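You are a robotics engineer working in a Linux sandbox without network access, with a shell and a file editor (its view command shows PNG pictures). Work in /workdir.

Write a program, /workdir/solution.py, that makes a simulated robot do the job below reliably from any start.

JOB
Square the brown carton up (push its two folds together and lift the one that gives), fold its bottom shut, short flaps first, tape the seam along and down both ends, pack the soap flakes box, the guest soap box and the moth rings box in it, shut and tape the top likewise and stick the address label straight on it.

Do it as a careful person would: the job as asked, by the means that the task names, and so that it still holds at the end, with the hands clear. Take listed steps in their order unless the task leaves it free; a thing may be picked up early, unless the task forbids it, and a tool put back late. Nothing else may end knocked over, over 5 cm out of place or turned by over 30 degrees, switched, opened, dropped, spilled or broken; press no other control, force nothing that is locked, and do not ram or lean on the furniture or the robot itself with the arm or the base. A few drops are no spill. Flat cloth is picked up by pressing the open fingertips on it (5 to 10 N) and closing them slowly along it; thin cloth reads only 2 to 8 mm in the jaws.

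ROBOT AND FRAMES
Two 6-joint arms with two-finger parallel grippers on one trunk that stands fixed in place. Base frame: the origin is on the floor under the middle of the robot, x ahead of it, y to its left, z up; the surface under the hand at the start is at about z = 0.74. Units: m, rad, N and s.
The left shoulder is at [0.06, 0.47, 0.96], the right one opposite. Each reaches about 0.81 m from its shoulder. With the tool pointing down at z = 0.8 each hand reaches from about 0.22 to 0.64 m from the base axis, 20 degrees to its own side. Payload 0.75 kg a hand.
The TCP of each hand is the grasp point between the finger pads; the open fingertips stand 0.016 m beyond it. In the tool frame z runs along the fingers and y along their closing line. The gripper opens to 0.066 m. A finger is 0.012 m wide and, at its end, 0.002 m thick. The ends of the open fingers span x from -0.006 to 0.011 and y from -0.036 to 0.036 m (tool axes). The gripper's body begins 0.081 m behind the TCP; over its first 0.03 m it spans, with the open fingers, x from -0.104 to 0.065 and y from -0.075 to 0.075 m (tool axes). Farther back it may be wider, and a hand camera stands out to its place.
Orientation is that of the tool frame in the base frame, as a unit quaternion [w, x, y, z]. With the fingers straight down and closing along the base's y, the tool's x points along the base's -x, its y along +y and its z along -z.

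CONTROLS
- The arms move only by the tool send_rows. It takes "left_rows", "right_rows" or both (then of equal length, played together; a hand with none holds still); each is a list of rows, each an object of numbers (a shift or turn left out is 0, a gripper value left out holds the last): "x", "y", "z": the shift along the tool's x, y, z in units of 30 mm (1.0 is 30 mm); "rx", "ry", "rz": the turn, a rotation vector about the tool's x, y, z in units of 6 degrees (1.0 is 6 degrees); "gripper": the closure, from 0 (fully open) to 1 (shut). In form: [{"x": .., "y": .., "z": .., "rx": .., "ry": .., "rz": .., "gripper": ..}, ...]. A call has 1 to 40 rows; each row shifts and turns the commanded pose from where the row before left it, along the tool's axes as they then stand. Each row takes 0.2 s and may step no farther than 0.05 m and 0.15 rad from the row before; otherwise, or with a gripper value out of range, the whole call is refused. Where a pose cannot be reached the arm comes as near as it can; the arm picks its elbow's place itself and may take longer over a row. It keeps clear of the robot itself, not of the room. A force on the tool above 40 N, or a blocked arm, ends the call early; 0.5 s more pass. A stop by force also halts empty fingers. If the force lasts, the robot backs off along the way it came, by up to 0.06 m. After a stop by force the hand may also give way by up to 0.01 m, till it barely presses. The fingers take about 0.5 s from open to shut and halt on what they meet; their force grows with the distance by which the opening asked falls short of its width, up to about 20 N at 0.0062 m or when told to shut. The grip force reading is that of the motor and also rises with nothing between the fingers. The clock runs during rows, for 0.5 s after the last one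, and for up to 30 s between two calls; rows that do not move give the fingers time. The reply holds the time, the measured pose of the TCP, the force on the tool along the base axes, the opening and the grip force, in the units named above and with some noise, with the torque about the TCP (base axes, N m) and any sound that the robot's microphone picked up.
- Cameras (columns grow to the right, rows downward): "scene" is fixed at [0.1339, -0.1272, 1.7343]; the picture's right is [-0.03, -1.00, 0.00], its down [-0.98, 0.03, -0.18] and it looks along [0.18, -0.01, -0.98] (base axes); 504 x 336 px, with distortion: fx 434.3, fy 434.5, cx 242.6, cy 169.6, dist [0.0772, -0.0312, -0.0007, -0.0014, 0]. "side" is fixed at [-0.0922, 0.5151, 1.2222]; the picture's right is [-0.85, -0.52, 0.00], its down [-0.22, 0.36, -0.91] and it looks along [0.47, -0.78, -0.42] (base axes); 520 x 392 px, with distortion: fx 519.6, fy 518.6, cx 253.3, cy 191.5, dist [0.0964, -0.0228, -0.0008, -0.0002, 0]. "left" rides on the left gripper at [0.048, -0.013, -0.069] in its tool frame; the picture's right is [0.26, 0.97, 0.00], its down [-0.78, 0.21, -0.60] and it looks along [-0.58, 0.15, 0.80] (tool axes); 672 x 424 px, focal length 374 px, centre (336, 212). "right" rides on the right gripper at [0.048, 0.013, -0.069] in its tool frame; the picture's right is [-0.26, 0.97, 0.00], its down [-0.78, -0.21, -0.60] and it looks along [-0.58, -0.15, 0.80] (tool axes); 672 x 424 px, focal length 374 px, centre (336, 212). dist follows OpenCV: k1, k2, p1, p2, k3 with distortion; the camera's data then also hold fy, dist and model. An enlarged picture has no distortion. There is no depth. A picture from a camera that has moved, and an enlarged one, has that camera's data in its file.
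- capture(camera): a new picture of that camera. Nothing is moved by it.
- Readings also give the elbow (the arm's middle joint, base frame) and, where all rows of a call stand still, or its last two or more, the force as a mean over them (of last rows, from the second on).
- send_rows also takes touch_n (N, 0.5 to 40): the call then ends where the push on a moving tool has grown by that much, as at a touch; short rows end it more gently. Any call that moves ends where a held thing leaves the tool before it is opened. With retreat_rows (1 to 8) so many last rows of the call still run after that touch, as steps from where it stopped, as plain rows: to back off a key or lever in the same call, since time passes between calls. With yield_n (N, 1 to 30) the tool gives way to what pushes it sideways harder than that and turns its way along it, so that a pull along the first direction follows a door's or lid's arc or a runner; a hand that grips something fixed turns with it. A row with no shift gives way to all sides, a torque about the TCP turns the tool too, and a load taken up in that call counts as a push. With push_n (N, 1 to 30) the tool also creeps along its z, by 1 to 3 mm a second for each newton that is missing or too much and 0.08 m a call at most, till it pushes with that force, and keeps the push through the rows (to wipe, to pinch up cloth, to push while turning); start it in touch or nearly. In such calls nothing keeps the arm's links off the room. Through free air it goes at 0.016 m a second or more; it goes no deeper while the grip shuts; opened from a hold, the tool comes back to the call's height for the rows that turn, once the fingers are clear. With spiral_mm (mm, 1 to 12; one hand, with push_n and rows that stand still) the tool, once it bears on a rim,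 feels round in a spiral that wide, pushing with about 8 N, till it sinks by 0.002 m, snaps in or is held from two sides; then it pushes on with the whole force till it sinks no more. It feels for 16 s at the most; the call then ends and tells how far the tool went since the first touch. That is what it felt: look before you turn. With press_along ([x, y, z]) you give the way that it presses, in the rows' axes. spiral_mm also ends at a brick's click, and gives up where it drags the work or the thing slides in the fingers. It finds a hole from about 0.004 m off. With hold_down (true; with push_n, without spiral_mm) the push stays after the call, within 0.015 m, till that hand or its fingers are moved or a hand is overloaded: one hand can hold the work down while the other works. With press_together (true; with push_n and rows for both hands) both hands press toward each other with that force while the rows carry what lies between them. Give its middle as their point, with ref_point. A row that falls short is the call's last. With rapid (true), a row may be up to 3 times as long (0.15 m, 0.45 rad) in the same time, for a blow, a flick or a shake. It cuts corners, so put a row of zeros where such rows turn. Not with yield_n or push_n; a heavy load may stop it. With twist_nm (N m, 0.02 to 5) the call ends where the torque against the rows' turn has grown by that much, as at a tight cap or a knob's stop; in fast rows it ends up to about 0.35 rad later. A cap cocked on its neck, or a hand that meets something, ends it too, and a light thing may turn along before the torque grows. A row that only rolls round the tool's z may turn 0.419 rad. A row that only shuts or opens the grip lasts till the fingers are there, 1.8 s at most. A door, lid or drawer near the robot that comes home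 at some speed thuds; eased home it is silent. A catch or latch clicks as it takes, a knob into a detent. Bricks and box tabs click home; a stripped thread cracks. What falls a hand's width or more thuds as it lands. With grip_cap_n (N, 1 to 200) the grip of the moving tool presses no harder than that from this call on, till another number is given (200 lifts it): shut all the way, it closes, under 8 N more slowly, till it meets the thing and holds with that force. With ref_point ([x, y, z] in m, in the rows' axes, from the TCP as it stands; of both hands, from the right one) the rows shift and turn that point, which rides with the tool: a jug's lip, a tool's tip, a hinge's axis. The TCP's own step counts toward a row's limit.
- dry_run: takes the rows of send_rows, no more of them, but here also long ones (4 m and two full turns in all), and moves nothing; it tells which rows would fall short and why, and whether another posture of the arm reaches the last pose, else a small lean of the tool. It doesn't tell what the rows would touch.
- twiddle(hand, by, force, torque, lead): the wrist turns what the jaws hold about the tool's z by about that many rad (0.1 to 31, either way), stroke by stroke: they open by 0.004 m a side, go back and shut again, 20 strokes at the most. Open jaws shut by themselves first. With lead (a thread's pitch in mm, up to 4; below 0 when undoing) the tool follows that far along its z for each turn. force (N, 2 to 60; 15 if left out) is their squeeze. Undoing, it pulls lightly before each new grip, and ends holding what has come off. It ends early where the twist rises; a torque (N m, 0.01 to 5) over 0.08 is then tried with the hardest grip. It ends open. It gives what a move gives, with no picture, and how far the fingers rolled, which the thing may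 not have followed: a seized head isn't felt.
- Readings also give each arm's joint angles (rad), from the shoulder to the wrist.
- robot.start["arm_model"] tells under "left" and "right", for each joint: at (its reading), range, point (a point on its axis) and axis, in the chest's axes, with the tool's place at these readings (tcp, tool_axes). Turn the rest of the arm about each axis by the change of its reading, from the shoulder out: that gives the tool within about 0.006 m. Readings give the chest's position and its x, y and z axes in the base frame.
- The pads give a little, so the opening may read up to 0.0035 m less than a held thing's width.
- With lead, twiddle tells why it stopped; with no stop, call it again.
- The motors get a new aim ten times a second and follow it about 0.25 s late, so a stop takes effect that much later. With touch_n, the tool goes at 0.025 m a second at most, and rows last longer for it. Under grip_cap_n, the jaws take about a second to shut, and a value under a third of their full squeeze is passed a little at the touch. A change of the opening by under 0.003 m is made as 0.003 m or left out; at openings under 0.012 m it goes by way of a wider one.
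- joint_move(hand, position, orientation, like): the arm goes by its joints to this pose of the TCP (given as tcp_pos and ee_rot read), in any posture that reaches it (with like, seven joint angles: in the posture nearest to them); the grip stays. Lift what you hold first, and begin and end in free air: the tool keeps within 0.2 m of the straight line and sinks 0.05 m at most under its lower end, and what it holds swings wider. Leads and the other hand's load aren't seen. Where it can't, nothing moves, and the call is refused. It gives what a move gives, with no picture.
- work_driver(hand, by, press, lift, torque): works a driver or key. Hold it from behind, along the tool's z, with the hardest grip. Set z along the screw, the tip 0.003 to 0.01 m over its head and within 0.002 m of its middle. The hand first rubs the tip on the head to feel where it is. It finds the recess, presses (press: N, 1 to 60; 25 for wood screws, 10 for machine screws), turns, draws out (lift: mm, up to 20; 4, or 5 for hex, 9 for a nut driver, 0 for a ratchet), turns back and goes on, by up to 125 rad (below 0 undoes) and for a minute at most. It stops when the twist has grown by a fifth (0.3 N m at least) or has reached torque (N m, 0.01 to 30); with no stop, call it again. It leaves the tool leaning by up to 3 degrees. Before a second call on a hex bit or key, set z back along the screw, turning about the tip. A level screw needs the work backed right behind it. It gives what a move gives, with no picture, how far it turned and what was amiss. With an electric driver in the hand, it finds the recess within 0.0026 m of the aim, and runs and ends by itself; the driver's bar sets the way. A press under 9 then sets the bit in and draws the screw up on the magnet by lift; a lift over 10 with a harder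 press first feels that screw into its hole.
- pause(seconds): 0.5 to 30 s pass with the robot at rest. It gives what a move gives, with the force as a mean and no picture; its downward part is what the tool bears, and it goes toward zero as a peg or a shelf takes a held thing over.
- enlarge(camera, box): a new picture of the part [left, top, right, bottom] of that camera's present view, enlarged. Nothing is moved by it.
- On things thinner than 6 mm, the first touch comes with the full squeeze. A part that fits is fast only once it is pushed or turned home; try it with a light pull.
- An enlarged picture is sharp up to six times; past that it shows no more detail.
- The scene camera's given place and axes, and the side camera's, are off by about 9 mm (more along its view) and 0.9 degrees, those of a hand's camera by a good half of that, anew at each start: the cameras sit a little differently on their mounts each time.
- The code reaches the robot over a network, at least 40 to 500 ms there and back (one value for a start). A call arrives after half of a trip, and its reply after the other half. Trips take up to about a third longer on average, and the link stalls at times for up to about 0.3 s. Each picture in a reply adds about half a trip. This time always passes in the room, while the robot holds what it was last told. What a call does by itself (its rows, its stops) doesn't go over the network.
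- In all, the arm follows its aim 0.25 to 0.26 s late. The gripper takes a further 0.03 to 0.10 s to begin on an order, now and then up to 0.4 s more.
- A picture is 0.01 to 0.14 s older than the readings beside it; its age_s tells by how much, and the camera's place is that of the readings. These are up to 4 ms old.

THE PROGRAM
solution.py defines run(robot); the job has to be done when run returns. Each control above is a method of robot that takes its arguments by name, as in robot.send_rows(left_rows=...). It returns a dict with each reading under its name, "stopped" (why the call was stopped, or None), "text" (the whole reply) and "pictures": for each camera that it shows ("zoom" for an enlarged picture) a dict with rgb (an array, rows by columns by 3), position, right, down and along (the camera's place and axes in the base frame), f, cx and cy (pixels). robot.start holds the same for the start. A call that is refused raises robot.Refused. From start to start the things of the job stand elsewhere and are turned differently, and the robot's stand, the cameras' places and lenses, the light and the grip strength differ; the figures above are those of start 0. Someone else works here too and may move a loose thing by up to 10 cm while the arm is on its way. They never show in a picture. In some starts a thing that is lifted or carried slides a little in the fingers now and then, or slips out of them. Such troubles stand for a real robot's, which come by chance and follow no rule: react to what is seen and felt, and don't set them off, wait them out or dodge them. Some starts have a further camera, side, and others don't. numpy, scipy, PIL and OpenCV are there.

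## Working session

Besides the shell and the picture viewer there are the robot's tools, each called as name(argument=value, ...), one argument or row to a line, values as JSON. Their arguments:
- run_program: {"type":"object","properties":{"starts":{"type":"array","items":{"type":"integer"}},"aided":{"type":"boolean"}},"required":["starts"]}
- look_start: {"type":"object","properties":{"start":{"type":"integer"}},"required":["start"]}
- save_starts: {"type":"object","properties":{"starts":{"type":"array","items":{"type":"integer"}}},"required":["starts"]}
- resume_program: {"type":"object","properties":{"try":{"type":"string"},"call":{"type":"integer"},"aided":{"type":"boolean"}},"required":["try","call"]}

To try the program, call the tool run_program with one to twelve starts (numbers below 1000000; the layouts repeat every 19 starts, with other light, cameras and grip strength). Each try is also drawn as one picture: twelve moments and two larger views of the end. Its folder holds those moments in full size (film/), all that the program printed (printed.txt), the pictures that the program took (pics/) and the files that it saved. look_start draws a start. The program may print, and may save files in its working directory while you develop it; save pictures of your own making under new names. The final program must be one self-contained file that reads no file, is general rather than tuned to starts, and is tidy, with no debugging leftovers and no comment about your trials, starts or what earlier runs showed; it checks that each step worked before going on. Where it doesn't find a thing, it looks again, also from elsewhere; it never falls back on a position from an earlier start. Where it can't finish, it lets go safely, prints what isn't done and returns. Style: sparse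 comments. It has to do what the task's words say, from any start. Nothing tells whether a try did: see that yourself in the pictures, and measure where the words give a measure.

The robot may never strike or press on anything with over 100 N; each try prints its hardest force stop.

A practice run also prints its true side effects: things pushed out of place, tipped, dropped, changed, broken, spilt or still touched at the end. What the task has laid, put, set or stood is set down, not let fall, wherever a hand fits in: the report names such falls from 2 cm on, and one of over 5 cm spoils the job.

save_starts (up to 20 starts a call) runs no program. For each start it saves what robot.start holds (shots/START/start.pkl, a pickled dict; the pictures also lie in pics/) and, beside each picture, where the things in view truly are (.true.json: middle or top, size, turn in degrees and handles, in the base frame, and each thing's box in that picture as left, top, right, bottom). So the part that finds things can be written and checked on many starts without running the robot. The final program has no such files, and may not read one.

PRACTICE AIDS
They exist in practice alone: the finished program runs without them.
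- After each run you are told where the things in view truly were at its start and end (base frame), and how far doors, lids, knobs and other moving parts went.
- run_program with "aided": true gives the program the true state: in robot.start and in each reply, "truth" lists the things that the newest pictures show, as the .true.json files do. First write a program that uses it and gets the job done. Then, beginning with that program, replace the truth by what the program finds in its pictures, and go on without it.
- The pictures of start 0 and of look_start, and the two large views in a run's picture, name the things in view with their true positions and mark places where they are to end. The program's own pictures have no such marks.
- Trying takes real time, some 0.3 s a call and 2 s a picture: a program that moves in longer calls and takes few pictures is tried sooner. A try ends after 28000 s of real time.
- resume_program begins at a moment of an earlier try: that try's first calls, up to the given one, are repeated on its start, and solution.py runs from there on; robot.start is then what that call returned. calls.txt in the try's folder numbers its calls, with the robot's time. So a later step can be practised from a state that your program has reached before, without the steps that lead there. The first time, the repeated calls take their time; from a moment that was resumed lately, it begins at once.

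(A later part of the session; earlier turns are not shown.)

```bash
cd /workdir && cat p/f_fitting.py && grep -n "def tow_gun" -A28 p/g_strokes.py && grep -n "def take_gun" -B3 -A22 p/g_strokes.py && grep -n "def towing" -A30 p/h_planning.py && cat p/x_dev.py
```

```text
# ---------------------------------------------------------------- fitting models to pictures

EDGE_LINES = np.array([(np.insert(signs, k, 0), np.eye(3)[k]) for k in range(3) for signs in itertools.product((-1, 1), repeat=2)])


class Edges:
    """Points on the edges of a model that a view should show, with the solid seen on either side of them."""

    def __init__(self, thing, view, spacing=0.01, cover=NOTHING):
        solids = thing.solids()
        eye = np.einsum('kij,kj->ki', solids[:, 1:4], view.eye - solids[:, 0])
        facing = (EDGE_LINES[:, 0] * eye[:, None] > solids[:, None, 4]).any(2)
        count = np.round(2 * solids[:, 4] @ EDGE_LINES[:, 1].T / spacing + 0.1).astype(int) * facing
        part, line = np.divmod(np.repeat(np.arange(count.size), count.ravel()), 12)
        along = np.concatenate([(np.arange(n) + 0.5) / n * 2 - 1 for n in count.ravel()])
        self.part, self.local = part, EDGE_LINES[line, 0] + EDGE_LINES[line, 1] * along[:, None]
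        self.points = self.on(solids)
        across = cross(unit(self.points - view.eye), solids[part, 1 + line // 4])
        self.across, pixels = unit(across + 1e-9), view.project(self.points)
        self.keep(view.inside(pixels, 6) & (norm(across) > 0.3))
        self.keep(~view.covered[tuple(view.project(self.points).astype(int).T[::-1])])
        self.keep(cast(view.eye, self.points, joined([solids, cover, thing.screen()]))[2] > -0.0015)
        (one, normal_one, past_one), (two, normal_two, past_two) = (
            cast(view.eye, self.points + side * self.across, solids) for side in (-0.0007, 0.0007))
        self.sides, self.outer = np.column_stack([one, two]), (one < 0) != (two < 0)
        unlike = np.array([[a != b for a in thing.colours] for b in thing.colours])[one, two]
        crease = (np.abs((normal_one * normal_two).sum(1)) < 0.8) | (np.abs(past_one - past_two) > 0.02)
        self.outer |= unlike & (one >= 0)
        self.keep(self.outer | crease & (one >= 0))

    def keep(self, which):
        vars(self).update({key: value[which] for key, value in vars(self).items()})

    def on(self, solids):
        own = solids[self.part]
        return own[:, 0] + np.einsum('ni,nij->nj', self.local * own[:, 4], own[:, 1:4])

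    def evidence(self, thing, view, offsets):
        """How much the picture looks like each edge, at even offsets across it."""
        step = offsets[1] - offsets[0]
        pixel = np.median(norm(self.points - view.eye)) / view.f
        k = max(1, round(pixel / step))
        wide = offsets[0] + step * np.arange(-2 * k, len(offsets) + 2 * k)
        points = self.points[:, None] + wide[:, None] * self.across[:, None]
        tint = view.read(view.tints, points)
        slope = norm((tint[:, 3 * k:-k] - tint[:, k:-3 * k]) * [1.5, 1.5, 1])
        shares = {colour: view.read(view.share(colour), points) / 2 + 0.5 for colour in set(thing.colours)}
        shares, n = np.array([shares[colour] for colour in thing.colours]), np.arange(len(points))
        fits = 1.0
        for (own, other), part in zip((self.sides.T, self.sides.T[::-1]), (slice(0, -4 * k), slice(4 * k, None))):
            fits = fits * np.where(own[:, None] >= 0, shares[own, n], 1 - shares[other, n])[:, part]
        near_best = cv2.dilate(slope, np.ones((1, 4 * k + 1)))
        return (slope / (near_best + 1e-6)) ** 4 * slope / (slope + 0.08) * (0.1 + fits) * np.where(self.outer, 1, 0.6)[:, None]


def search(thing, views, reach, turn, cover=NOTHING):
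    """The place and turn within some range at which the model's colours fit best, and how well, from -1 to 1."""
    random, radius = np.random.default_rng(0), np.ptp(corners(thing.solids())[..., :2], axis=(0, 1)).max() / 2
    blur = min(max(reach / 3, 0.006), 0.025, 0.6 * radius)
    centre = thing.middle()
    shifts, turns = sweep(-reach, reach, blur / 2), sweep(-turn, turn, math.degrees(blur / radius) / 1.5)
    shifts = np.array(list(itertools.product(shifts, shifts, [0])))
    score, total = np.zeros((len(turns), len(shifts))), 1e-9
    for view in views:
        edges = Edges(thing, view, 0.006, cover)
        edges.keep(edges.outer)
        if len(edges.points) < 5:
            continue
        which = random.integers(len(edges.points), size=240)
        points = edges.points[which] + random.uniform(-1.5 * blur, 1.5 * blur, (240, 1)) * edges.across[which]
        hit = cast(view.eye, points, thing.solids())[0]
        colour_of, sign = np.where(hit < 0, edges.sides[which].max(1), hit), np.where(hit < 0, -1., 1.)
        weight = len(edges.points) / 240
        total += len(edges.points)
        for colour in set(thing.colours):
            own = np.array([colour == other for other in thing.colours])[colour_of]
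            for i, angle in enumerate(turns if own.any() else ()):
                spots = centre + (points[own] - centre) @ rot(Z, angle).T + shifts[:, None]
                score[i] += weight * view.read(view.share(colour), spots) @ sign[own]
    score = score / total - 0.01 * norm(shifts) / reach - 0.01 * np.abs(turns)[:, None] / turn
    i, j = np.unravel_index(score.argmax(), score.shape)
    x, y, _ = centre + shifts[j] + rot(Z, turns[i]) @ (thing.at() - centre)
    thing = thing.but(x=x, y=y, yaw=thing.yaw + turns[i])
    if blur > 0.008:
        return search(thing, views, blur * 0.9, math.degrees(blur / radius), cover)
    return thing, score[i, j]


Fit = collections.namedtuple('Fit', 'thing share score')


def refine(thing, views, spread, cover=NOTHING):
    """Fits the values named in spread to the pictures' edges; tells the share of the outline found, and a score of all edges."""
    keys, first = list(spread), vec(*(getattr(thing, key) for key in spread))
    overhead = 0.002 + 0.01 * max(thing.middle()[2] - 0.85, 0)
    doubt = vec(*spread.values(), *(0.001 if view.name in HANDS else overhead for view in views for _ in 'uv'))
    change = np.zeros(len(doubt))
    for reach, blurs in ((0.012, (0.005, 0.003)), (0.006, (0.002, 0.0012)), (0.004, (0.001, 0.0007))):
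        offsets, rows, evidence, outer = np.linspace(-reach, reach, 25), [], [], []
        nudged = [thing.but(**{key: getattr(thing, key) + 0.01 * spread[key]}).solids() for key in keys]
        for i, view in enumerate(views):
            edges = Edges(thing, view, cover=cover)
            if len(edges.points) > 3:
                J = np.zeros((len(edges.points), len(doubt)))
                J[:, :len(keys)] = np.transpose([((edges.on(solids) - edges.points) * edges.across).sum(1) / 0.01 for solids in nudged])
                own = slice(len(keys) + 2 * i, len(keys) + 2 * i + 2)
                J[:, own] = edges.across @ view.axes[:, :2] * doubt[own]
                edges.points = edges.points + edges.across * (J[:, own] @ change[own])[:, None]
                rows.append(J)
                evidence.append(edges.evidence(thing, view, offsets))
                outer.append(edges.outer)
        if not rows:
            return Fit(thing, 0.0, 0.0)
        J, evidence, outer, step = np.concatenate(rows), np.concatenate(evidence), np.concatenate(outer), 0 * change
        for blur in np.repeat(blurs, 5):
            likely = evidence * np.exp(-0.5 * ((offsets - (J @ step)[:, None]) / blur) ** 2)
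            mass = likely.sum(1) + 1e-9
            weighted = J.T * (mass / (mass + 0.4)) / (3 * blur) ** 2
            step = np.linalg.solve(weighted @ J + np.eye(len(doubt)), weighted @ (likely @ offsets / mass) - change)
        change += step
        thing = thing.but(**dict(zip(keys, first + (change * doubt)[:len(keys)])))
    found = (evidence * (np.abs(offsets - (J @ step)[:, None]) < 0.002)).max(1) > 0.25
    return Fit(thing, found[outer].sum() / (outer.sum() + 5), found.sum() - 0.5 * len(found))


def best_fit(guesses, views, cover=NOTHING):
    return max((refine(guess, views, guess.doubts, cover) for guess in guesses), key=lambda fit: fit.score)


def locate(thing, views, cover):
    """Fits a thing near where it is thought to be and, unless that fits well, within a hand's length of there."""
    fits = []
    for reach, turn in ((0.018, 8), (0.13, 45)):
        fits.append(best_fit([search(thing, views, reach, turn, cover)[0]], views, cover))
        if fits[-1].share > 0.8:
            break
    return max(fits, key=lambda fit: fit.score)


def overlap(carton, views):
    """How many square centimetres of the carton's outline are filled with its colour, less those that are not."""
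    total = 0
    for view in views:
        mask = np.zeros(view.rgb.shape[:2], np.uint8)
        for points in corners(carton.solids()):
            cv2.fillConvexPoly(mask, cv2.convexHull(view.project(points).astype(np.int32)), 1)
        total += view.share(CARD)[mask > 0].sum() * (100 * norm(carton.middle() - view.eye) / view.f) ** 2
    return total


def fit_flaps(carton, views, cover, sides=('near', 'far', 'left', 'right') * 2):
    """Tries flaps of a standing carton at all their likely angles."""
    for side in sides:
        beneath = side in HANDS and max(carton.near, carton.far) > 30
        angles = (-25, 0, 88) if beneath else (getattr(carton, side), -25, 0, 25, 50, 88)
        fits = (refine(carton.but(**{side: angle}), views, carton.doubts, cover) for angle in angles)
        carton = max(fits, key=lambda fit: fit.score + 0.5 * overlap(fit.thing, views)
                     + 10 * (abs(getattr(fit.thing, side) - getattr(carton, side)) < 12)).thing
    return carton


def bare_ends(c, views):
    """The halves of the seam on which, or below whose end, no tape is seen."""
    bare = []
    for end, sign in SIDE.items():
        lane = [(x, 0.002, Z) for x in sweep(0, 0.096, 0.008)] + [(0.1085, -z, sign * c.ex) for z in sweep(0.008, 0.036, 0.007)]
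        points = np.array([[c.at(sign * x, y, z) for y in (-0.012, 0.012, -0.045, 0.045)] for x, z, _ in lane])
        normals, taped = np.array([normal for *_, normal in lane]), False
        for view in views:
            tint = view.read(cv2.blur(view.tints, (3, 3)), points)[..., :2] @ unit(vec(*ORANGE[:2]))
            clear = view.read(np.float32(~view.covered), points).min(1) > 0.9
            facing = (unit(view.eye - points[:, 0]) * normals).sum(1) > 0.3
            taped = taped | clear & facing & (tint[:, :2].min(1) - tint[:, 2:].mean(1) > 0.16)
        if not taped.all():
            bare.insert(0, end)
    return bare


322:def tow_gun(hand, gun, target, lean, sign):
323-    """The open fingertips press on the roll and take the gun along."""
324-    out = unit((SHOULDER[hand] - gun.roll_top()) * [1, 1, 0])
325-    axes = frame(leaning(out, lean), sign * cross(Z, out))
326-    way = [tip_at(step.roll_top() + (0.0045 * sin(lean) - 0.018) * Z, rot(Z, step.yaw - gun.yaw) @ axes)
327-           for step in (gun.towards(target, share) for share in sweep(0, 1, 0.125))]
328-    return dict(start=[raised(way[0], 0.11)], near=[raised(way[0], 0.04)], press=way[:1], go=way, away=[raised(way[-1], 0.11)])
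329-
330-
331-@stroke(0.02, touches=('tape gun',))
332-def align_gun(hand, gun, held):
333-    """Tilting lets the gun's weight turn it back in line with the fingers."""
334-    return dict(start=[hanging(gun)], tilt=[hanging(gun, math.copysign(26, held.swing)), hanging(gun)])
335-
336-
337-@stroke(touches=('tape gun',), tilt=(20, 30))
338-def lay_gun(hand, gun, swing, slid, tilt):
339-    first = 90 - tilt - swing
340-    touch = gun_arc(gun, first, tilt, slid)
341-    return dict(start=[hanging(gun)], near=[raised(touch, 0.06), raised(touch, 0.012)], touch=[touch],
342-                lay=[raised(gun_arc(gun, angle, tilt * angle / first, slid), -0.002) for angle in sweep(first, 0, 5)],
343-                away=[raised(gun_arc(gun, 0, 0, slid), 0.12)])
344-
345-
346-WALL_PRESSES = sweep(-0.003, 0.024, 0.003)
347-
348-
349-def rolling(c, held, x, z, lean, facing, press, give=6.2, skew=0.0, aside=0.0):
350-    """The roller pressed on a place of the seam's line, on a face from 0 (left wall) by 90 (top) to 180 (right wall)."""
310-
311-
312-@stroke(touches=('tape gun',))
313:def take_gun(hand, gun):
314-    """The gun swings down in the grip as it is raised; the hand tilts to meet it."""
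315-    grip = gun_arc(gun, 0, 0)
316-    return dict(start=[raised(grip, 0.13)], near=[raised(grip, 0.05)], around=[grip],
317-                lift=[gun_arc(gun, angle, min(0.6 * angle, 38)) for angle in sweep(0, 66, 6)],
318-                hang=[raised(gun_arc(gun, 66, 38), 0.06), hanging(gun, 24 if gun.flipped else -24), hanging(gun)])
319-
320-
321-@stroke(touches=('tape gun',), lean=(10, 25, 40, 55), sign=(1, -1))
322-def tow_gun(hand, gun, target, lean, sign):
323-    """The open fingertips press on the roll and take the gun along."""
324-    out = unit((SHOULDER[hand] - gun.roll_top()) * [1, 1, 0])
325-    axes = frame(leaning(out, lean), sign * cross(Z, out))
326-    way = [tip_at(step.roll_top() + (0.0045 * sin(lean) - 0.018) * Z, rot(Z, step.yaw - gun.yaw) @ axes)
327-           for step in (gun.towards(target, share) for share in sweep(0, 1, 0.125))]
328-    return dict(start=[raised(way[0], 0.11)], near=[raised(way[0], 0.04)], press=way[:1], go=way, away=[raised(way[-1], 0.11)])
329-
330-
331-@stroke(0.02, touches=('tape gun',))
332-def align_gun(hand, gun, held):
333-    """Tilting lets the gun's weight turn it back in line with the fingers."""
334-    return dict(start=[hanging(gun)], tilt=[hanging(gun, math.copysign(26, held.swing)), hanging(gun)])
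335-
114:def towing(room, gun, home):
115-    """A stroke that takes the gun toward its home, as far as there is room."""
116-    def spare(thing):
117-        return room.spare(thing.bulk(), (gun.name,))
118-
119-    def needs(option):
120-        hand, target = option
121-        least = min(spare(gun.towards(target, share)) for share in sweep(0.125, 1, 0.125))
122-        return [least - min(spare(gun) - 0.012, 0), corners(target.bulk())[..., 0].min() - room.near_edge + 0.04,
123-                Stroke(tow_gun, hand, gun, target)]
124-    turn, options = wrap(home.yaw - gun.yaw), []
125-    for way, far, by in itertools.product(range(0, 360, 15), (0.04, 0.08, 0.14, 0.22, 0.3), (0, 0.5, 1)):
126-        target = gun.but(x=gun.x + far * cos(way), y=gun.y + far * sin(way), yaw=gun.yaw + by * np.clip(turn, -60, 60))
127-        left = norm(target.at() - home.at()) + 0.0012 * abs(wrap(home.yaw - target.yaw))
128-        options += [(0.03 * left, (hand, target)) for hand in HANDS]
129-    return best_of(room, options, needs).needs[-1]
130-
131-
132-def label_spot(c):
133-    return Label(x=c.at(0, LABEL_SIDE)[0], y=c.at(0, LABEL_SIDE)[1], z=c.z, height=c.height + 0.0035, yaw=c.yaw - 90)
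134-
135-
136-def needs_to_label(room, c, label):
137-    return [on_table(room, c), c.solids(), Stroke(take_label, 'left', label, c), Stroke(press_label, 'right', c, label_spot(c))]
138-
139-
140-def plan_places(room, flat, label):
141-    """A choice of where the carton is to be for each step."""
142-    plan = {}
143-    inverted = flat.but(lying=False, wall=90, legs=0).flaps(0, 0)
144-    upright = inverted.but(legs=90)
def run(robot):
    import resource, pickle, io, base64, time, traceback, zlib
    G = globals(); out = open('log.txt', 'w'); shots = []; looks = []; trace = []
    class Rec:
        def __init__(s, r): s.r = r; s.n = 0; s.Refused = r.Refused; s.start = r.start; s.truth = {}; s.tag = ''; s.clock = 0; s.drop = np.random.default_rng().uniform(*DROP) if DROP else None
        def __getattr__(s, k):
            def f(**kw):
                if DROP and s.drop is not None and k == 'send_rows' and 'right_rows' in kw and job.held:
                    for i, row in enumerate(kw['right_rows']):
                        s.drop -= 0.03 * math.hypot(row['x'], row['y'], row['z'])
                        if s.drop < 0:
                            s.drop = None; s.r.send_rows(right_rows=kw['right_rows'][:i] + [dict(row, gripper=0.4)]); s.r.send_rows(right_rows=[dict(gripper=1.0)])
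                            r = dict(s.r.pause(seconds=1.0), stopped='dropped'); s.n += 3
                            g = [t for t in s.r.capture(camera='scene').get('truth', []) if 'gun' in t['name']]; s.n += 1
                            print('DROPPED at', r['right_tcp_pos'], [(t['centre'], t['yaw'], t['tilt']) for t in g]); shots.append((s.n, 'scene', job.eyes.stated('scene'), NOTHING))
                            return r
                try: r = getattr(s.r, k)(**kw)
                except s.Refused as e: say('REFUSED', k, e); raise
                s.n += 1; s.clock = r.get('clock', s.clock)
                for t in r.get('truth') or []: s.truth[t['name']] = dict(t, call=s.n)
                if 'left_width' in r:
                    heard = [l for l in r['text'].split('\n') if l.startswith('heard')]
                    trace.append((s.n, s.tag, k, {a: b for a, b in r.items() if a not in ('truth', 'text', 'pictures')}, heard))
                    if k != 'pause' or heard or r.get('stopped'):
                        F = lambda h: np.round(r[h + '_wrist_force']).astype(int).tolist()
                        say('  ', s.tag, k[:5], *(f"{h[0].upper()}{F(h)} w{r[h + '_width'] * 1000:.1f}" for h in HANDS if h + '_rows' in kw or kw.get('hand') == h), *heard)
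                if r.get('stopped') or 'out of reach' in r['text']: say('STOP', k, r['stopped'], [l for l in r['text'].split('\n') if 'reach' in l])
                return r
            return f
    rec = Rec(robot)
    import builtins
    def say(*a): builtins.print(rec.n, *a, file=out, flush=True)
    class P(pickle.Pickler):
        def persistent_id(s, o):
            if o is rec: return '*'
            if callable(o) and G.get(getattr(o, '__name__', None)) is o and getattr(o, '__module__', None) == __name__: return o.__name__
    class U(pickle.Unpickler):
        def persistent_load(s, k): return rec if k == '*' else G[k]
    def dumps(o): b = io.BytesIO(); P(b).dump(o); return b.getvalue()
    import builtins; G['print'] = lambda *a: (say('NOTE', rec.tag, *a), builtins.print(rec.n, rec.tag, *a))
    locate0, best0 = locate, best_fit
    take0, refine0, search0, look0, do0, ready0, views0 = Eyes.take, refine, search, Worker.look, Worker.do, Worker.ready, Worker.views_of
    def take(s, name, box=None):
        v = take0(s, name, box); v.shot = len(shots); shots.append((rec.n, name, v.given, v.robot_shape)); return v
    def keep(f, views, cover): rec.fit = f.thing.but(), f.share, [v.shot for v in views], None, cover; return f
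    def locate1(thing, views, cover): return keep(locate0(thing, views, cover), views, cover)
    def best1(guesses, views, cover=NOTHING): return keep(best0(guesses, views, cover), views, cover)
    def show(t): return f'{t.x * 1000:.0f},{t.y * 1000:.0f},{t.yaw:.1f}' + (f' w{t.wall:.0f} n{t.near:.0f} r{t.right:.0f} f{t.far:.0f} l{t.left:.0f}' if isinstance(t, Carton) else '')
    def truth(t):
        T = {k: v for k, v in rec.truth.items() if v['call'] > rec.n - 5}; o = T.get({'carton': 'brown carton', 'tape gun': 'red tape gun'}.get(t.name, t.name))
        s = f"{o['centre']} {o['yaw']} t{o['tilt']}" if o else '-'
        if t.name == 'carton':
            end = 'top' if t.legs else 'bottom'; now = lambda k: '%.0f' % T['brown carton ' + k]['now'] if 'brown carton ' + k in T else '?'
            s += ' w' + now('left wall') + '/' + now('right wall') + ' ' + ' '.join(k[0].upper() + now(f'{k} {end} flap') for k in ('front', 'right', 'back', 'left'))
        return s
    def look(s, thing, *a, **k):
        before = thing.but(); rec.fit = None; first = len(shots)
        try: return look0(s, thing, *a, **k)
        finally:
            if rec.fit: looks.append((rec.n, rec.tag, before, thing.but(), rec.fit, dict(rec.truth), list(range(first, len(shots)))))
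            say(f'LOOK#{len(looks) - 1}', thing.name, show(before), '->', show(rec.fit[0]) if rec.fit else '', f'share {rec.fit[1]:.2f}' if rec.fit else '', ''.join(shots[i][1][0] for i in range(first, len(shots))), '| T', truth(thing))
    def do(s, phase, *strokes, **k): rec.tag = strokes[0].make.__name__ + '.' + phase; return do0(s, phase, *strokes, **k)
    def ready(s, *strokes, **k):
        rec.tag = 'to ' + strokes[0].make.__name__
        try: return ready0(s, *strokes, **k)
        finally: say('READY', *(f'{t.make.__name__} {t.hand} {t.variant} {1000 * (t.slack or 0):.0f}' for t in strokes))
    measure0 = Job.measure_gun; rec.best = 0
    def refine1(*a): f = refine0(*a); rec.best = max(rec.best, f.share); return f
    G['refine'] = refine1
    def measure(s):
        before = s.held.but(); first = len(shots); rec.best = 0
        try: return measure0(s)
        finally:
            h = s.held; g = rec.truth.get('red tape gun'); p, R = s.arms.pose('right'); t = ''
            if g and g.get('handles'):
                a, d = R.T @ (np.array(g['handles'][0]) - p), R.T @ (np.array(g['centre']) - g['handles'][0]); t = (a * 1000).round(), round(math.degrees(math.atan2(-d[0], d[2])), 1)
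            if h and len(shots) > first:
                say(f'GUN#{len(looks)} {h.x * 1000:.1f},{h.y * 1000:.1f},{h.z * 1000:.1f} swing {h.swing:.1f} share {rec.best:.2f} | T', t)
                looks.append((rec.n, rec.tag, before, h.but(), None, dict(rec.truth), list(range(first, len(shots)))))
    Eyes.take, Worker.look, Worker.do, Worker.ready, Job.measure_gun, G['locate'], G['best_fit'] = take, look, do, ready, measure, locate1, best1
    recover0, seek0 = Job.recover, Worker.seek
    def recover(s):
        rec.tag = 'recover'; recover0(s); say('RECOVERED', *(f'{t.name[:4]} {show(t)} T {truth(t)};' for t in s.things.values()))
    def seek(s, t, v):
        try: seek0(s, t, v)
        finally: say('SEEK', t.name, show(t), getattr(t, 'size', ''), '| T', truth(t))
    Job.recover, Worker.seek = recover, seek
    if RESUME and robot.start.get('clock') != 0:
        r = robot.pause(seconds=0.5); far = lambda j: sum(np.abs(np.subtract(j[0].arms.last[h + '_joint angles'], r[h + '_joint angles'])).sum() for h in HANDS)
        job, first, rec.n = min((U(io.BytesIO(zlib.decompress(base64.b64decode(b)))).load() for b in RESUME), key=far); rec.n += 1
    else:
        job, first = Job(rec), 0
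    say('LIMITS', *(resource.getrlimit(k) for k in (resource.RLIMIT_AS, resource.RLIMIT_DATA, resource.RLIMIT_CPU)))
    t0 = time.time(); status = 'finished'
    try:
        for i, (what, step, *args) in list(enumerate(job.steps()))[first:first + 1 if LAST == 0 else LAST]:
            open(f'state{i}.pkl', 'wb').write(dumps((job, i, rec.n))); say(f'STEP {i} {what} clock {rec.clock:.0f} real {time.time() - t0:.0f} MB {resource.getrusage(0).ru_maxrss // 1024}')
            job.attempt(step, *args)
        open(f'state{i + 1}.pkl', 'wb').write(dumps((job, i + 1, rec.n)))
    except Exception as e:
        status = f'{i} {what}: {e!r}'; say('FAILED', rec.tag, traceback.format_exc()[-700:])
        try: job.arms.pause(); [job.eyes.take(n) for n in (*job.eyes.fixed, *HANDS)]
        except Exception: pass
    finally:
        open('data.pkl', 'wb').write(dumps(dict(shots=shots, looks=looks, trace=trace, fix=job.eyes.fix, white=job.eyes.white, truth=rec.truth)))
    builtins.print(status, f'| call {rec.n} real {time.time() - t0:.0f} MB {resource.getrusage(0).ru_maxrss // 1024}')
```

```bash
cd /workdir && sed -n 1,125p p/g_strokes.py && sed -n 295,320p p/g_strokes.py && cat /tmp/v4.py && cat tools/load.py
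```

```text
# ---------------------------------------------------------------- strokes: what one hand does in a step

ENOUGH = 0.015


class Stroke:
    """Named phases of poses, made anew from the things as they were last seen, in one of several variants."""

    def __init__(self, make, hand, *things, enough=ENOUGH):
        self.make, self.hand, self.things, self.enough = make, hand, things, enough
        self.variant, self.path, self.slack = make.variants[0], None, None

    def phases(self, variant=None):
        return self.make(self.hand, *self.things, **(variant or self.variant))

    def __getitem__(self, phase):
        return self.phases()[phase]

    def touches(self):
        return [self.things[0].name if name == 'box' else name for name in self.make.touches]

    def kept_apart(self, phases):
        """The room between the hand and the stroke's carton in the phases that must not touch it."""
        cartons = (thing.solids() for thing in self.things if isinstance(thing, Carton))
        hands = [placed(self.tool(), *pose) for name in self.make.apart for pose in phases[name]]
        return gaps(np.array(hands), joined(cartons)).min() - 0.008 if hands else ENOUGH

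    def tool(self):
        loads = [thing.load() for thing in self.things if isinstance(thing, HeldGun)]
        return joined([hand_shape(self.hand, self.make.width), *loads])


def stroke(width=OPEN, touches=('carton',), apart=(), cost=0.02, **choices):
    """Declares a stroke. Of its variants the first are best: each later one loses a share of the room that counts."""
    def declare(make):
        make.width, make.touches, make.apart, make.cost = width, touches, apart, cost
        make.variants = [dict(zip(choices, values)) for values in itertools.product(*choices.values())]
        make.variants.sort(key=lambda variant: sum(choices[key].index(value) for key, value in variant.items()))
        return make
    return declare


def leaning(out, lean):
    """The direction of fingers that point down while the hand leans out."""
    return -Z * cos(lean) - out * sin(lean)


def raised(pose, by):
    return moved(pose, by * Z)


@stroke(touches=(), side=(0, 25, -25, 70, 140), steep=(48, 60), flip=(1, -1))
def watch(hand, thing, side, steep, flip):
    """Aims the hand's camera at a thing from its own side."""
    line = rot(Z, -SIDE[hand] * side) @ vec(0, -SIDE[hand] * cos(steep), sin(steep))
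    return dict(start=[looking(hand, thing.middle() + 0.38 * line, thing.middle(), flip * Z)])


def sliding(start, end):
    """The carton's places on its way over the table, which bends toward the robot, where there is more room."""
    for share in sweep(0, 1, 0.125):
        ahead = share ** 2 if end.x > start.x else 1 - (1 - share) ** 2.5
        yield start.towards(end, share).but(x=start.towards(end, ahead).x)


def pressing(hand, c, x, z, lean, sign):
    return tip_at(c.at(x, 0, z + 0.0045 * sin(lean)), frame(leaning(SIDE[hand] * c.ex, lean), sign * c.ey))


@stroke(lean=(25, 0, 42), sign=(1, -1))
def drag(hand, carton, target, lean, sign):
    """The open fingertips press on the two folded long flaps and take the carton along."""
    way = [pressing(hand, c, 0, -0.001, lean, sign) for c in sliding(carton, target)]
    return dict(start=[raised(way[0], 0.1)], near=[raised(way[0], 0.055)], press=way[:1], go=way, away=[raised(way[-1], 0.1)])


@stroke(0, lean=(0, 20, 40), sign=(1, -1))
def tow(hand, carton, target, lean, sign):
    """The shut fingers press the lying carton flat at its middle and take it along."""
    def pose(c, wall=0):
        return pressing(hand, c, WIDTH * cos(wall) - WIDTH / 2, WIDTH * sin(wall) + 0.005, lean, sign)
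    walls = sweep(carton.wall, 0, 8)
    return dict(start=[raised(pose(carton, walls[0]), 0.06)], near=[raised(pose(carton, walls[0]), 0.012)],
                press=[pose(carton, wall) for wall in walls], go=[*map(pose, sliding(carton, target))],
                away=[pose(target, wall) for wall in walls[::-1]] + [raised(pose(target, walls[0]), 0.06)])


def slanted(out, lean):
    return frame_x(leaning(out, lean), out * cos(lean) - Z * sin(lean))


# Arms that press toward each other yield forward.
CLAMP_DRIFT = 0.005 * X


@stroke(lean=(12, 25, 3))
def slide(hand, carton, target, lean, ease=0.0):
    """One of two hands that take the flat carton between them by its folds, of which the right one is thicker."""
    def pose(c, gap, up=0.0):
        fold = c.at(0.075 + SIDE[hand] * (0.183 + gap), 0, up + ease + 0.0007 + 0.0012 * SIDE[hand] + 0.009 * sin(lean))
        return tip_at(fold, slanted(SIDE[hand] * c.ex, lean), x=-0.001)
    return dict(start=[pose(carton, 0.014, 0.06)], near=[pose(carton, 0.012, 0.014)], down=[pose(carton, 0.01)],
                clamp=[pose(carton, -0.005)], go=[moved(pose(c, -0.005), -0.7 * CLAMP_DRIFT) for c in sliding(carton, target)],
                free=[pose(target, 0.012)], away=[pose(target, 0.014, 0.06)])


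def wall_angles(c):
    """Where the walls stand now, and the angles at which to feel while they come apart."""
    first = c.wall if c.wall > 10 else 2
    return first, [angle for angle in (8, 20, 32) if angle > first], sweep(min(max(first, 32) + 4, 86), 90, 4.5)


@stroke()
def stop_fold(hand, c):
    """Holds the fold that stays on the table."""
    def pose(angle, gap=0.0):
        lean = np.interp(angle, [25, 85], [3, 52])
        return tip_at(c.at(-0.105 - gap, 0, -0.001 + 0.009 * sin(lean)), slanted(-c.ex, lean), x=-0.001)
    first, opening, rest = wall_angles(c)
    return dict(start=[raised(pose(first, 0.012 + 0.03 * sin(first)), 0.06)], near=[raised(pose(first, 0.01), 0.012)],
                down=[pose(first, 0.008)], squeeze=[pose(first)], open=[*map(pose, opening)], upright=[*map(pose, rest)],
                away=[raised(pose(90, 0.03), 0.02), raised(pose(60, 0.08), 0.1)])


@stroke(cost=0.8, lean=(30, 22))


@stroke(touches=('carton', 'box'), side=(45, -45, 135, -135))
def pack_box(hand, box, c, side):
    return handling(box, packed(box, c, -0.045), packed(box, c), *PACKING[box.name][2:], 0.185, side)


def gun_arc(gun, angle, tilt, slid=0.0):
    """The hand's pose on the handle when the gun is raised about its roller end."""
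    ahead, up = 0.241 - (0.241 + slid) * cos(angle) + 0.03 * sin(angle), (0.241 + slid) * sin(angle) - 0.03 * (1 - cos(angle))
    return gun.at(ahead, 0, up + 0.006), gun.axes @ rot(Y, -tilt) @ DOWN @ rot(Z, 180 * gun.flipped)


def hanging(gun, tilt=0):
    return vec(0.35, min(gun.y, -0.45), 1.09), rot(Y, -tilt) @ DOWN


@stroke(touches=('tape gun',))
def take_gun(hand, gun):
    """The gun swings down in the grip as it is raised; the hand tilts to meet it."""
    grip = gun_arc(gun, 0, 0)
    return dict(start=[raised(grip, 0.13)], near=[raised(grip, 0.05)], around=[grip],
                lift=[gun_arc(gun, angle, min(0.6 * angle, 38)) for angle in sweep(0, 66, 6)],
                hang=[raised(gun_arc(gun, 66, 38), 0.06), hanging(gun, 24 if gun.flipped else -24), hanging(gun)])


exec(open('/workdir/tools/load.py').read())
run='097_start78'; D=data(run); j=state(run,5); c=j.carton; c.become(c,x=.338,y=-.145,yaw=-91); g=j.gun; cover=j.cover(g)
print([(i,n,name[0]) for i,(n,name,*_) in enumerate(D['shots']) if 625<n<=685])
idx=[i for i,(n,name,*_) in enumerate(D['shots']) if 625<n<=685]
V=[D['view'](i) for i in idx]
t=best_fit([g.but(x=.315,y=-.297,yaw=-27,flipped=True)],[v for v in V if v.name!='scene'],cover); print(t.thing.x,t.thing.y,t.thing.yaw,t.share)
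ims=[]
for i,v in zip(idx,V):
    f=refine(t.thing,[v],PLACE,cover); e=Edges(t.thing,v,cover=cover)
    print(i,v.name,len(e.points),round(f.share,2),end=' | ')
    if len(e.points)>25:
        P=v.project(corners(t.thing.solids()).reshape(-1,3)); x0,y0=np.maximum(P.min(0)-25,0).astype(int); x1,y1=(P.max(0)+25).astype(int)
        for im in (draw(v,t.thing),np.dstack([v.share(RED)*127+127,v.share(ORANGE)*127+127,0*v.share(RED)]).astype(np.uint8)):
            im=im[y0:y1,x0:x1]; k=min(370/im.shape[1],250/im.shape[0]); ims.append(cv2.resize(im,None,fx=k,fy=k))
sheet(ims[:16],4)
import pickle,glob,json,sys,time
from PIL import Image
exec(''.join(open(f).read() for f in sorted(glob.glob('/workdir/p/[a-j]_*.py'))))
np.set_printoptions(precision=3,suppress=True,linewidth=200)
def pic_files(d): return sorted((f for f in glob.glob(f'{d}/pics/*.png') if not f.split('/')[-1].startswith('000_')),key=lambda f:int(f.split('/')[-1].split('_')[0]))
def load_view(f,shot,fix):
    n,name,given,shape=shot[:4]
    p=json.load(open(f[:-3]+'json')); p['rgb']=np.array(Image.open(f).convert('RGB'))
    return View(name,p,given,fix[name],shape,None)
def load_survey(s):
    d=sorted(glob.glob(f'/workdir/runs/*_start{s}/survey.pkl'))[-1][:-11]; shots,fix,cloud,truth=pickle.load(open(d+'/survey.pkl','rb'))
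    V=[load_view(f,x,fix) for f,x in zip(pic_files(d),shots)]
    for n in fix:
        w=table_tint([v for v in V if v.name==n])
        for v in V:
            if v.name==n: v.white=w
    return V,fix,cloud,truth
def sheet(ims,cols,out='/workdir/view/a.png',scale=1):
    h=max(i.shape[0] for i in ims); w=max(i.shape[1] for i in ims); M=np.zeros((h*-(-len(ims)//cols),w*cols,3),np.uint8)
    for k,i in enumerate(ims):
        if i.ndim==2: i=np.dstack([i]*3)
        M[k//cols*h:k//cols*h+i.shape[0],k%cols*w:k%cols*w+i.shape[1]]=i
    Image.fromarray(cv2.resize(M,None,fx=scale,fy=scale,interpolation=cv2.INTER_AREA)).save(out)
def draw(view,*things,colour=(0,255,0)):
    im=view.rgb.copy()
    for t in things:
        e=Edges(t,view,0.006)
        for p,sil in zip(view.project(e.points),e.outer): cv2.circle(im,tuple(int(round(a)) for a in p),0,colour if sil else (255,255,0),-1)
    return im
def load_things(s):
    T,leaflet,edges,fix=pickle.load(open(f'/workdir/shots/{s}/things.pkl','rb'))
    return {n:globals()[c](**v) for n,(c,v) in T.items()},leaflet,edges,fix
def make_room(s):
    exec(open('/workdir/tools/dry.py').read(),D:={})
    things,leaflet,edges,fix=load_things(s); arms=Arms(D['Fake'](globals(),s)); room=Room(arms)
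    for h in HANDS: arms.offset[h]=fix[h][6:]
    room.near_edge,room.left_edge=edges; room.put('leaflet',leaflet)
    for n in('label feeder','tape gun'): room.put(n,things[n].bulk())
    return room,things
exec(''.join(open(f).read() for f in sorted(glob.glob('/workdir/p/[k-l]_*.py'))))
class _U(pickle.Unpickler):
    def persistent_load(s,k): return None if k=='*' else globals()[k]
def state(run,i): return _U(open(f'/workdir/runs/{run}/state{i}.pkl','rb')).load()[0]
def data(run):
    D=_U(open(f'/workdir/runs/{run}/data.pkl','rb')).load(); F=pic_files(f'/workdir/runs/{run}'); D['files']=F[len(F)-len(D['shots']):]
    def view(i):
        v=load_view(D['files'][i],D['shots'][i],D['fix']); v.white=D['white'][v.name]; return v
    D['view']=view; return D
def low(room,needs): return [(n.make.__name__+n.hand[0] if isinstance(n,Stroke) else i, round(1000*v)) for i,n in enumerate(needs) if (v:=(rate(room,n) if isinstance(n,Stroke) else room.spare(n,('carton',)) if isinstance(n,np.ndarray) else n))<0.01]
def tips(D,a,b,hands=HANDS):
    """true fingertip middle after calls a..b"""
    for n,tag,k,r,heard in D['trace']:
        if a<=n<=b and k!='pause':
            out=[]
            for h in hands:
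                A=Arms.__new__(Arms); A.last=r; p,R=forward(h,A.read_joints(h)+D['fix'][h][6:])
                out+=[h[0].upper(),((p+R@vec(.0035,0,.016))*1000).round(1),'y',R[:,1].round(2),'F',np.round(r[h+'_wrist_force'])]
            print(n,tag,*out,*heard)
def topview(sets,scale=450):
    """sets: [(solids,colour)]; picture: up=+x, left=+y"""
    im=np.full((int(.7*scale),int(1.4*scale),3),255,np.uint8)
    for S,col in sets:
        for P in corners(S):
            P=P[P[:,2]<9]; cv2.polylines(im,[cv2.convexHull(np.column_stack([(0.6-P[:,1])*scale,(0.8-P[:,0])*scale]).astype(np.int32))],True,col,1)
    return im
RUNS={0:'076_start0',14:'076_start14',**{s:f'078_start{s}' for s in (1,2,3,5,6,7,8,10,11,12)},**{s:f'083_start{s}' for s in (4,9,13,15,16,17,18)}}
def why(room,s,variants=None):
    """what limits each variant of a stroke"""
    h=s.hand; tool=s.tool()
    for v in variants or s.make.variants:
        ph=s.phases(v); poses=[p for x in ph.values() for p in x]; P=postures(h,fill({h:poses},0.04,0.3)[h])
        if not P: print(v,'out of reach')
        for q in P:
            q-=2*np.pi*np.round((q.max(0)+q.min(0))/(4*np.pi)); read=q-room.arms.offset[h]
            if spare_reach(read)<-0.03: continue
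            out={n:(room.clearance(h,q,tool,S)[0].min()-m+0.015) for n,(S,m) in room.things.items() if len(S) and n not in (*s.touches(),'table','platform')}
            g=gaps(arm_shape(h,read,tool[:17])[:,2:],PLATFORM)
            out.update(reach=spare_reach(read),platgap=g.min(),table=corners(arm_shape(h,q,tool[:5]))[...,2].min()-TABLE,apart=s.kept_apart(ph))
            print(v,{k:round(x*1e3) for k,x in out.items() if x<0.014},'at %d/%d part %d'%(g.min((1,2)).argmin(),len(q),g.min((0,2)).argmin()+2))
```

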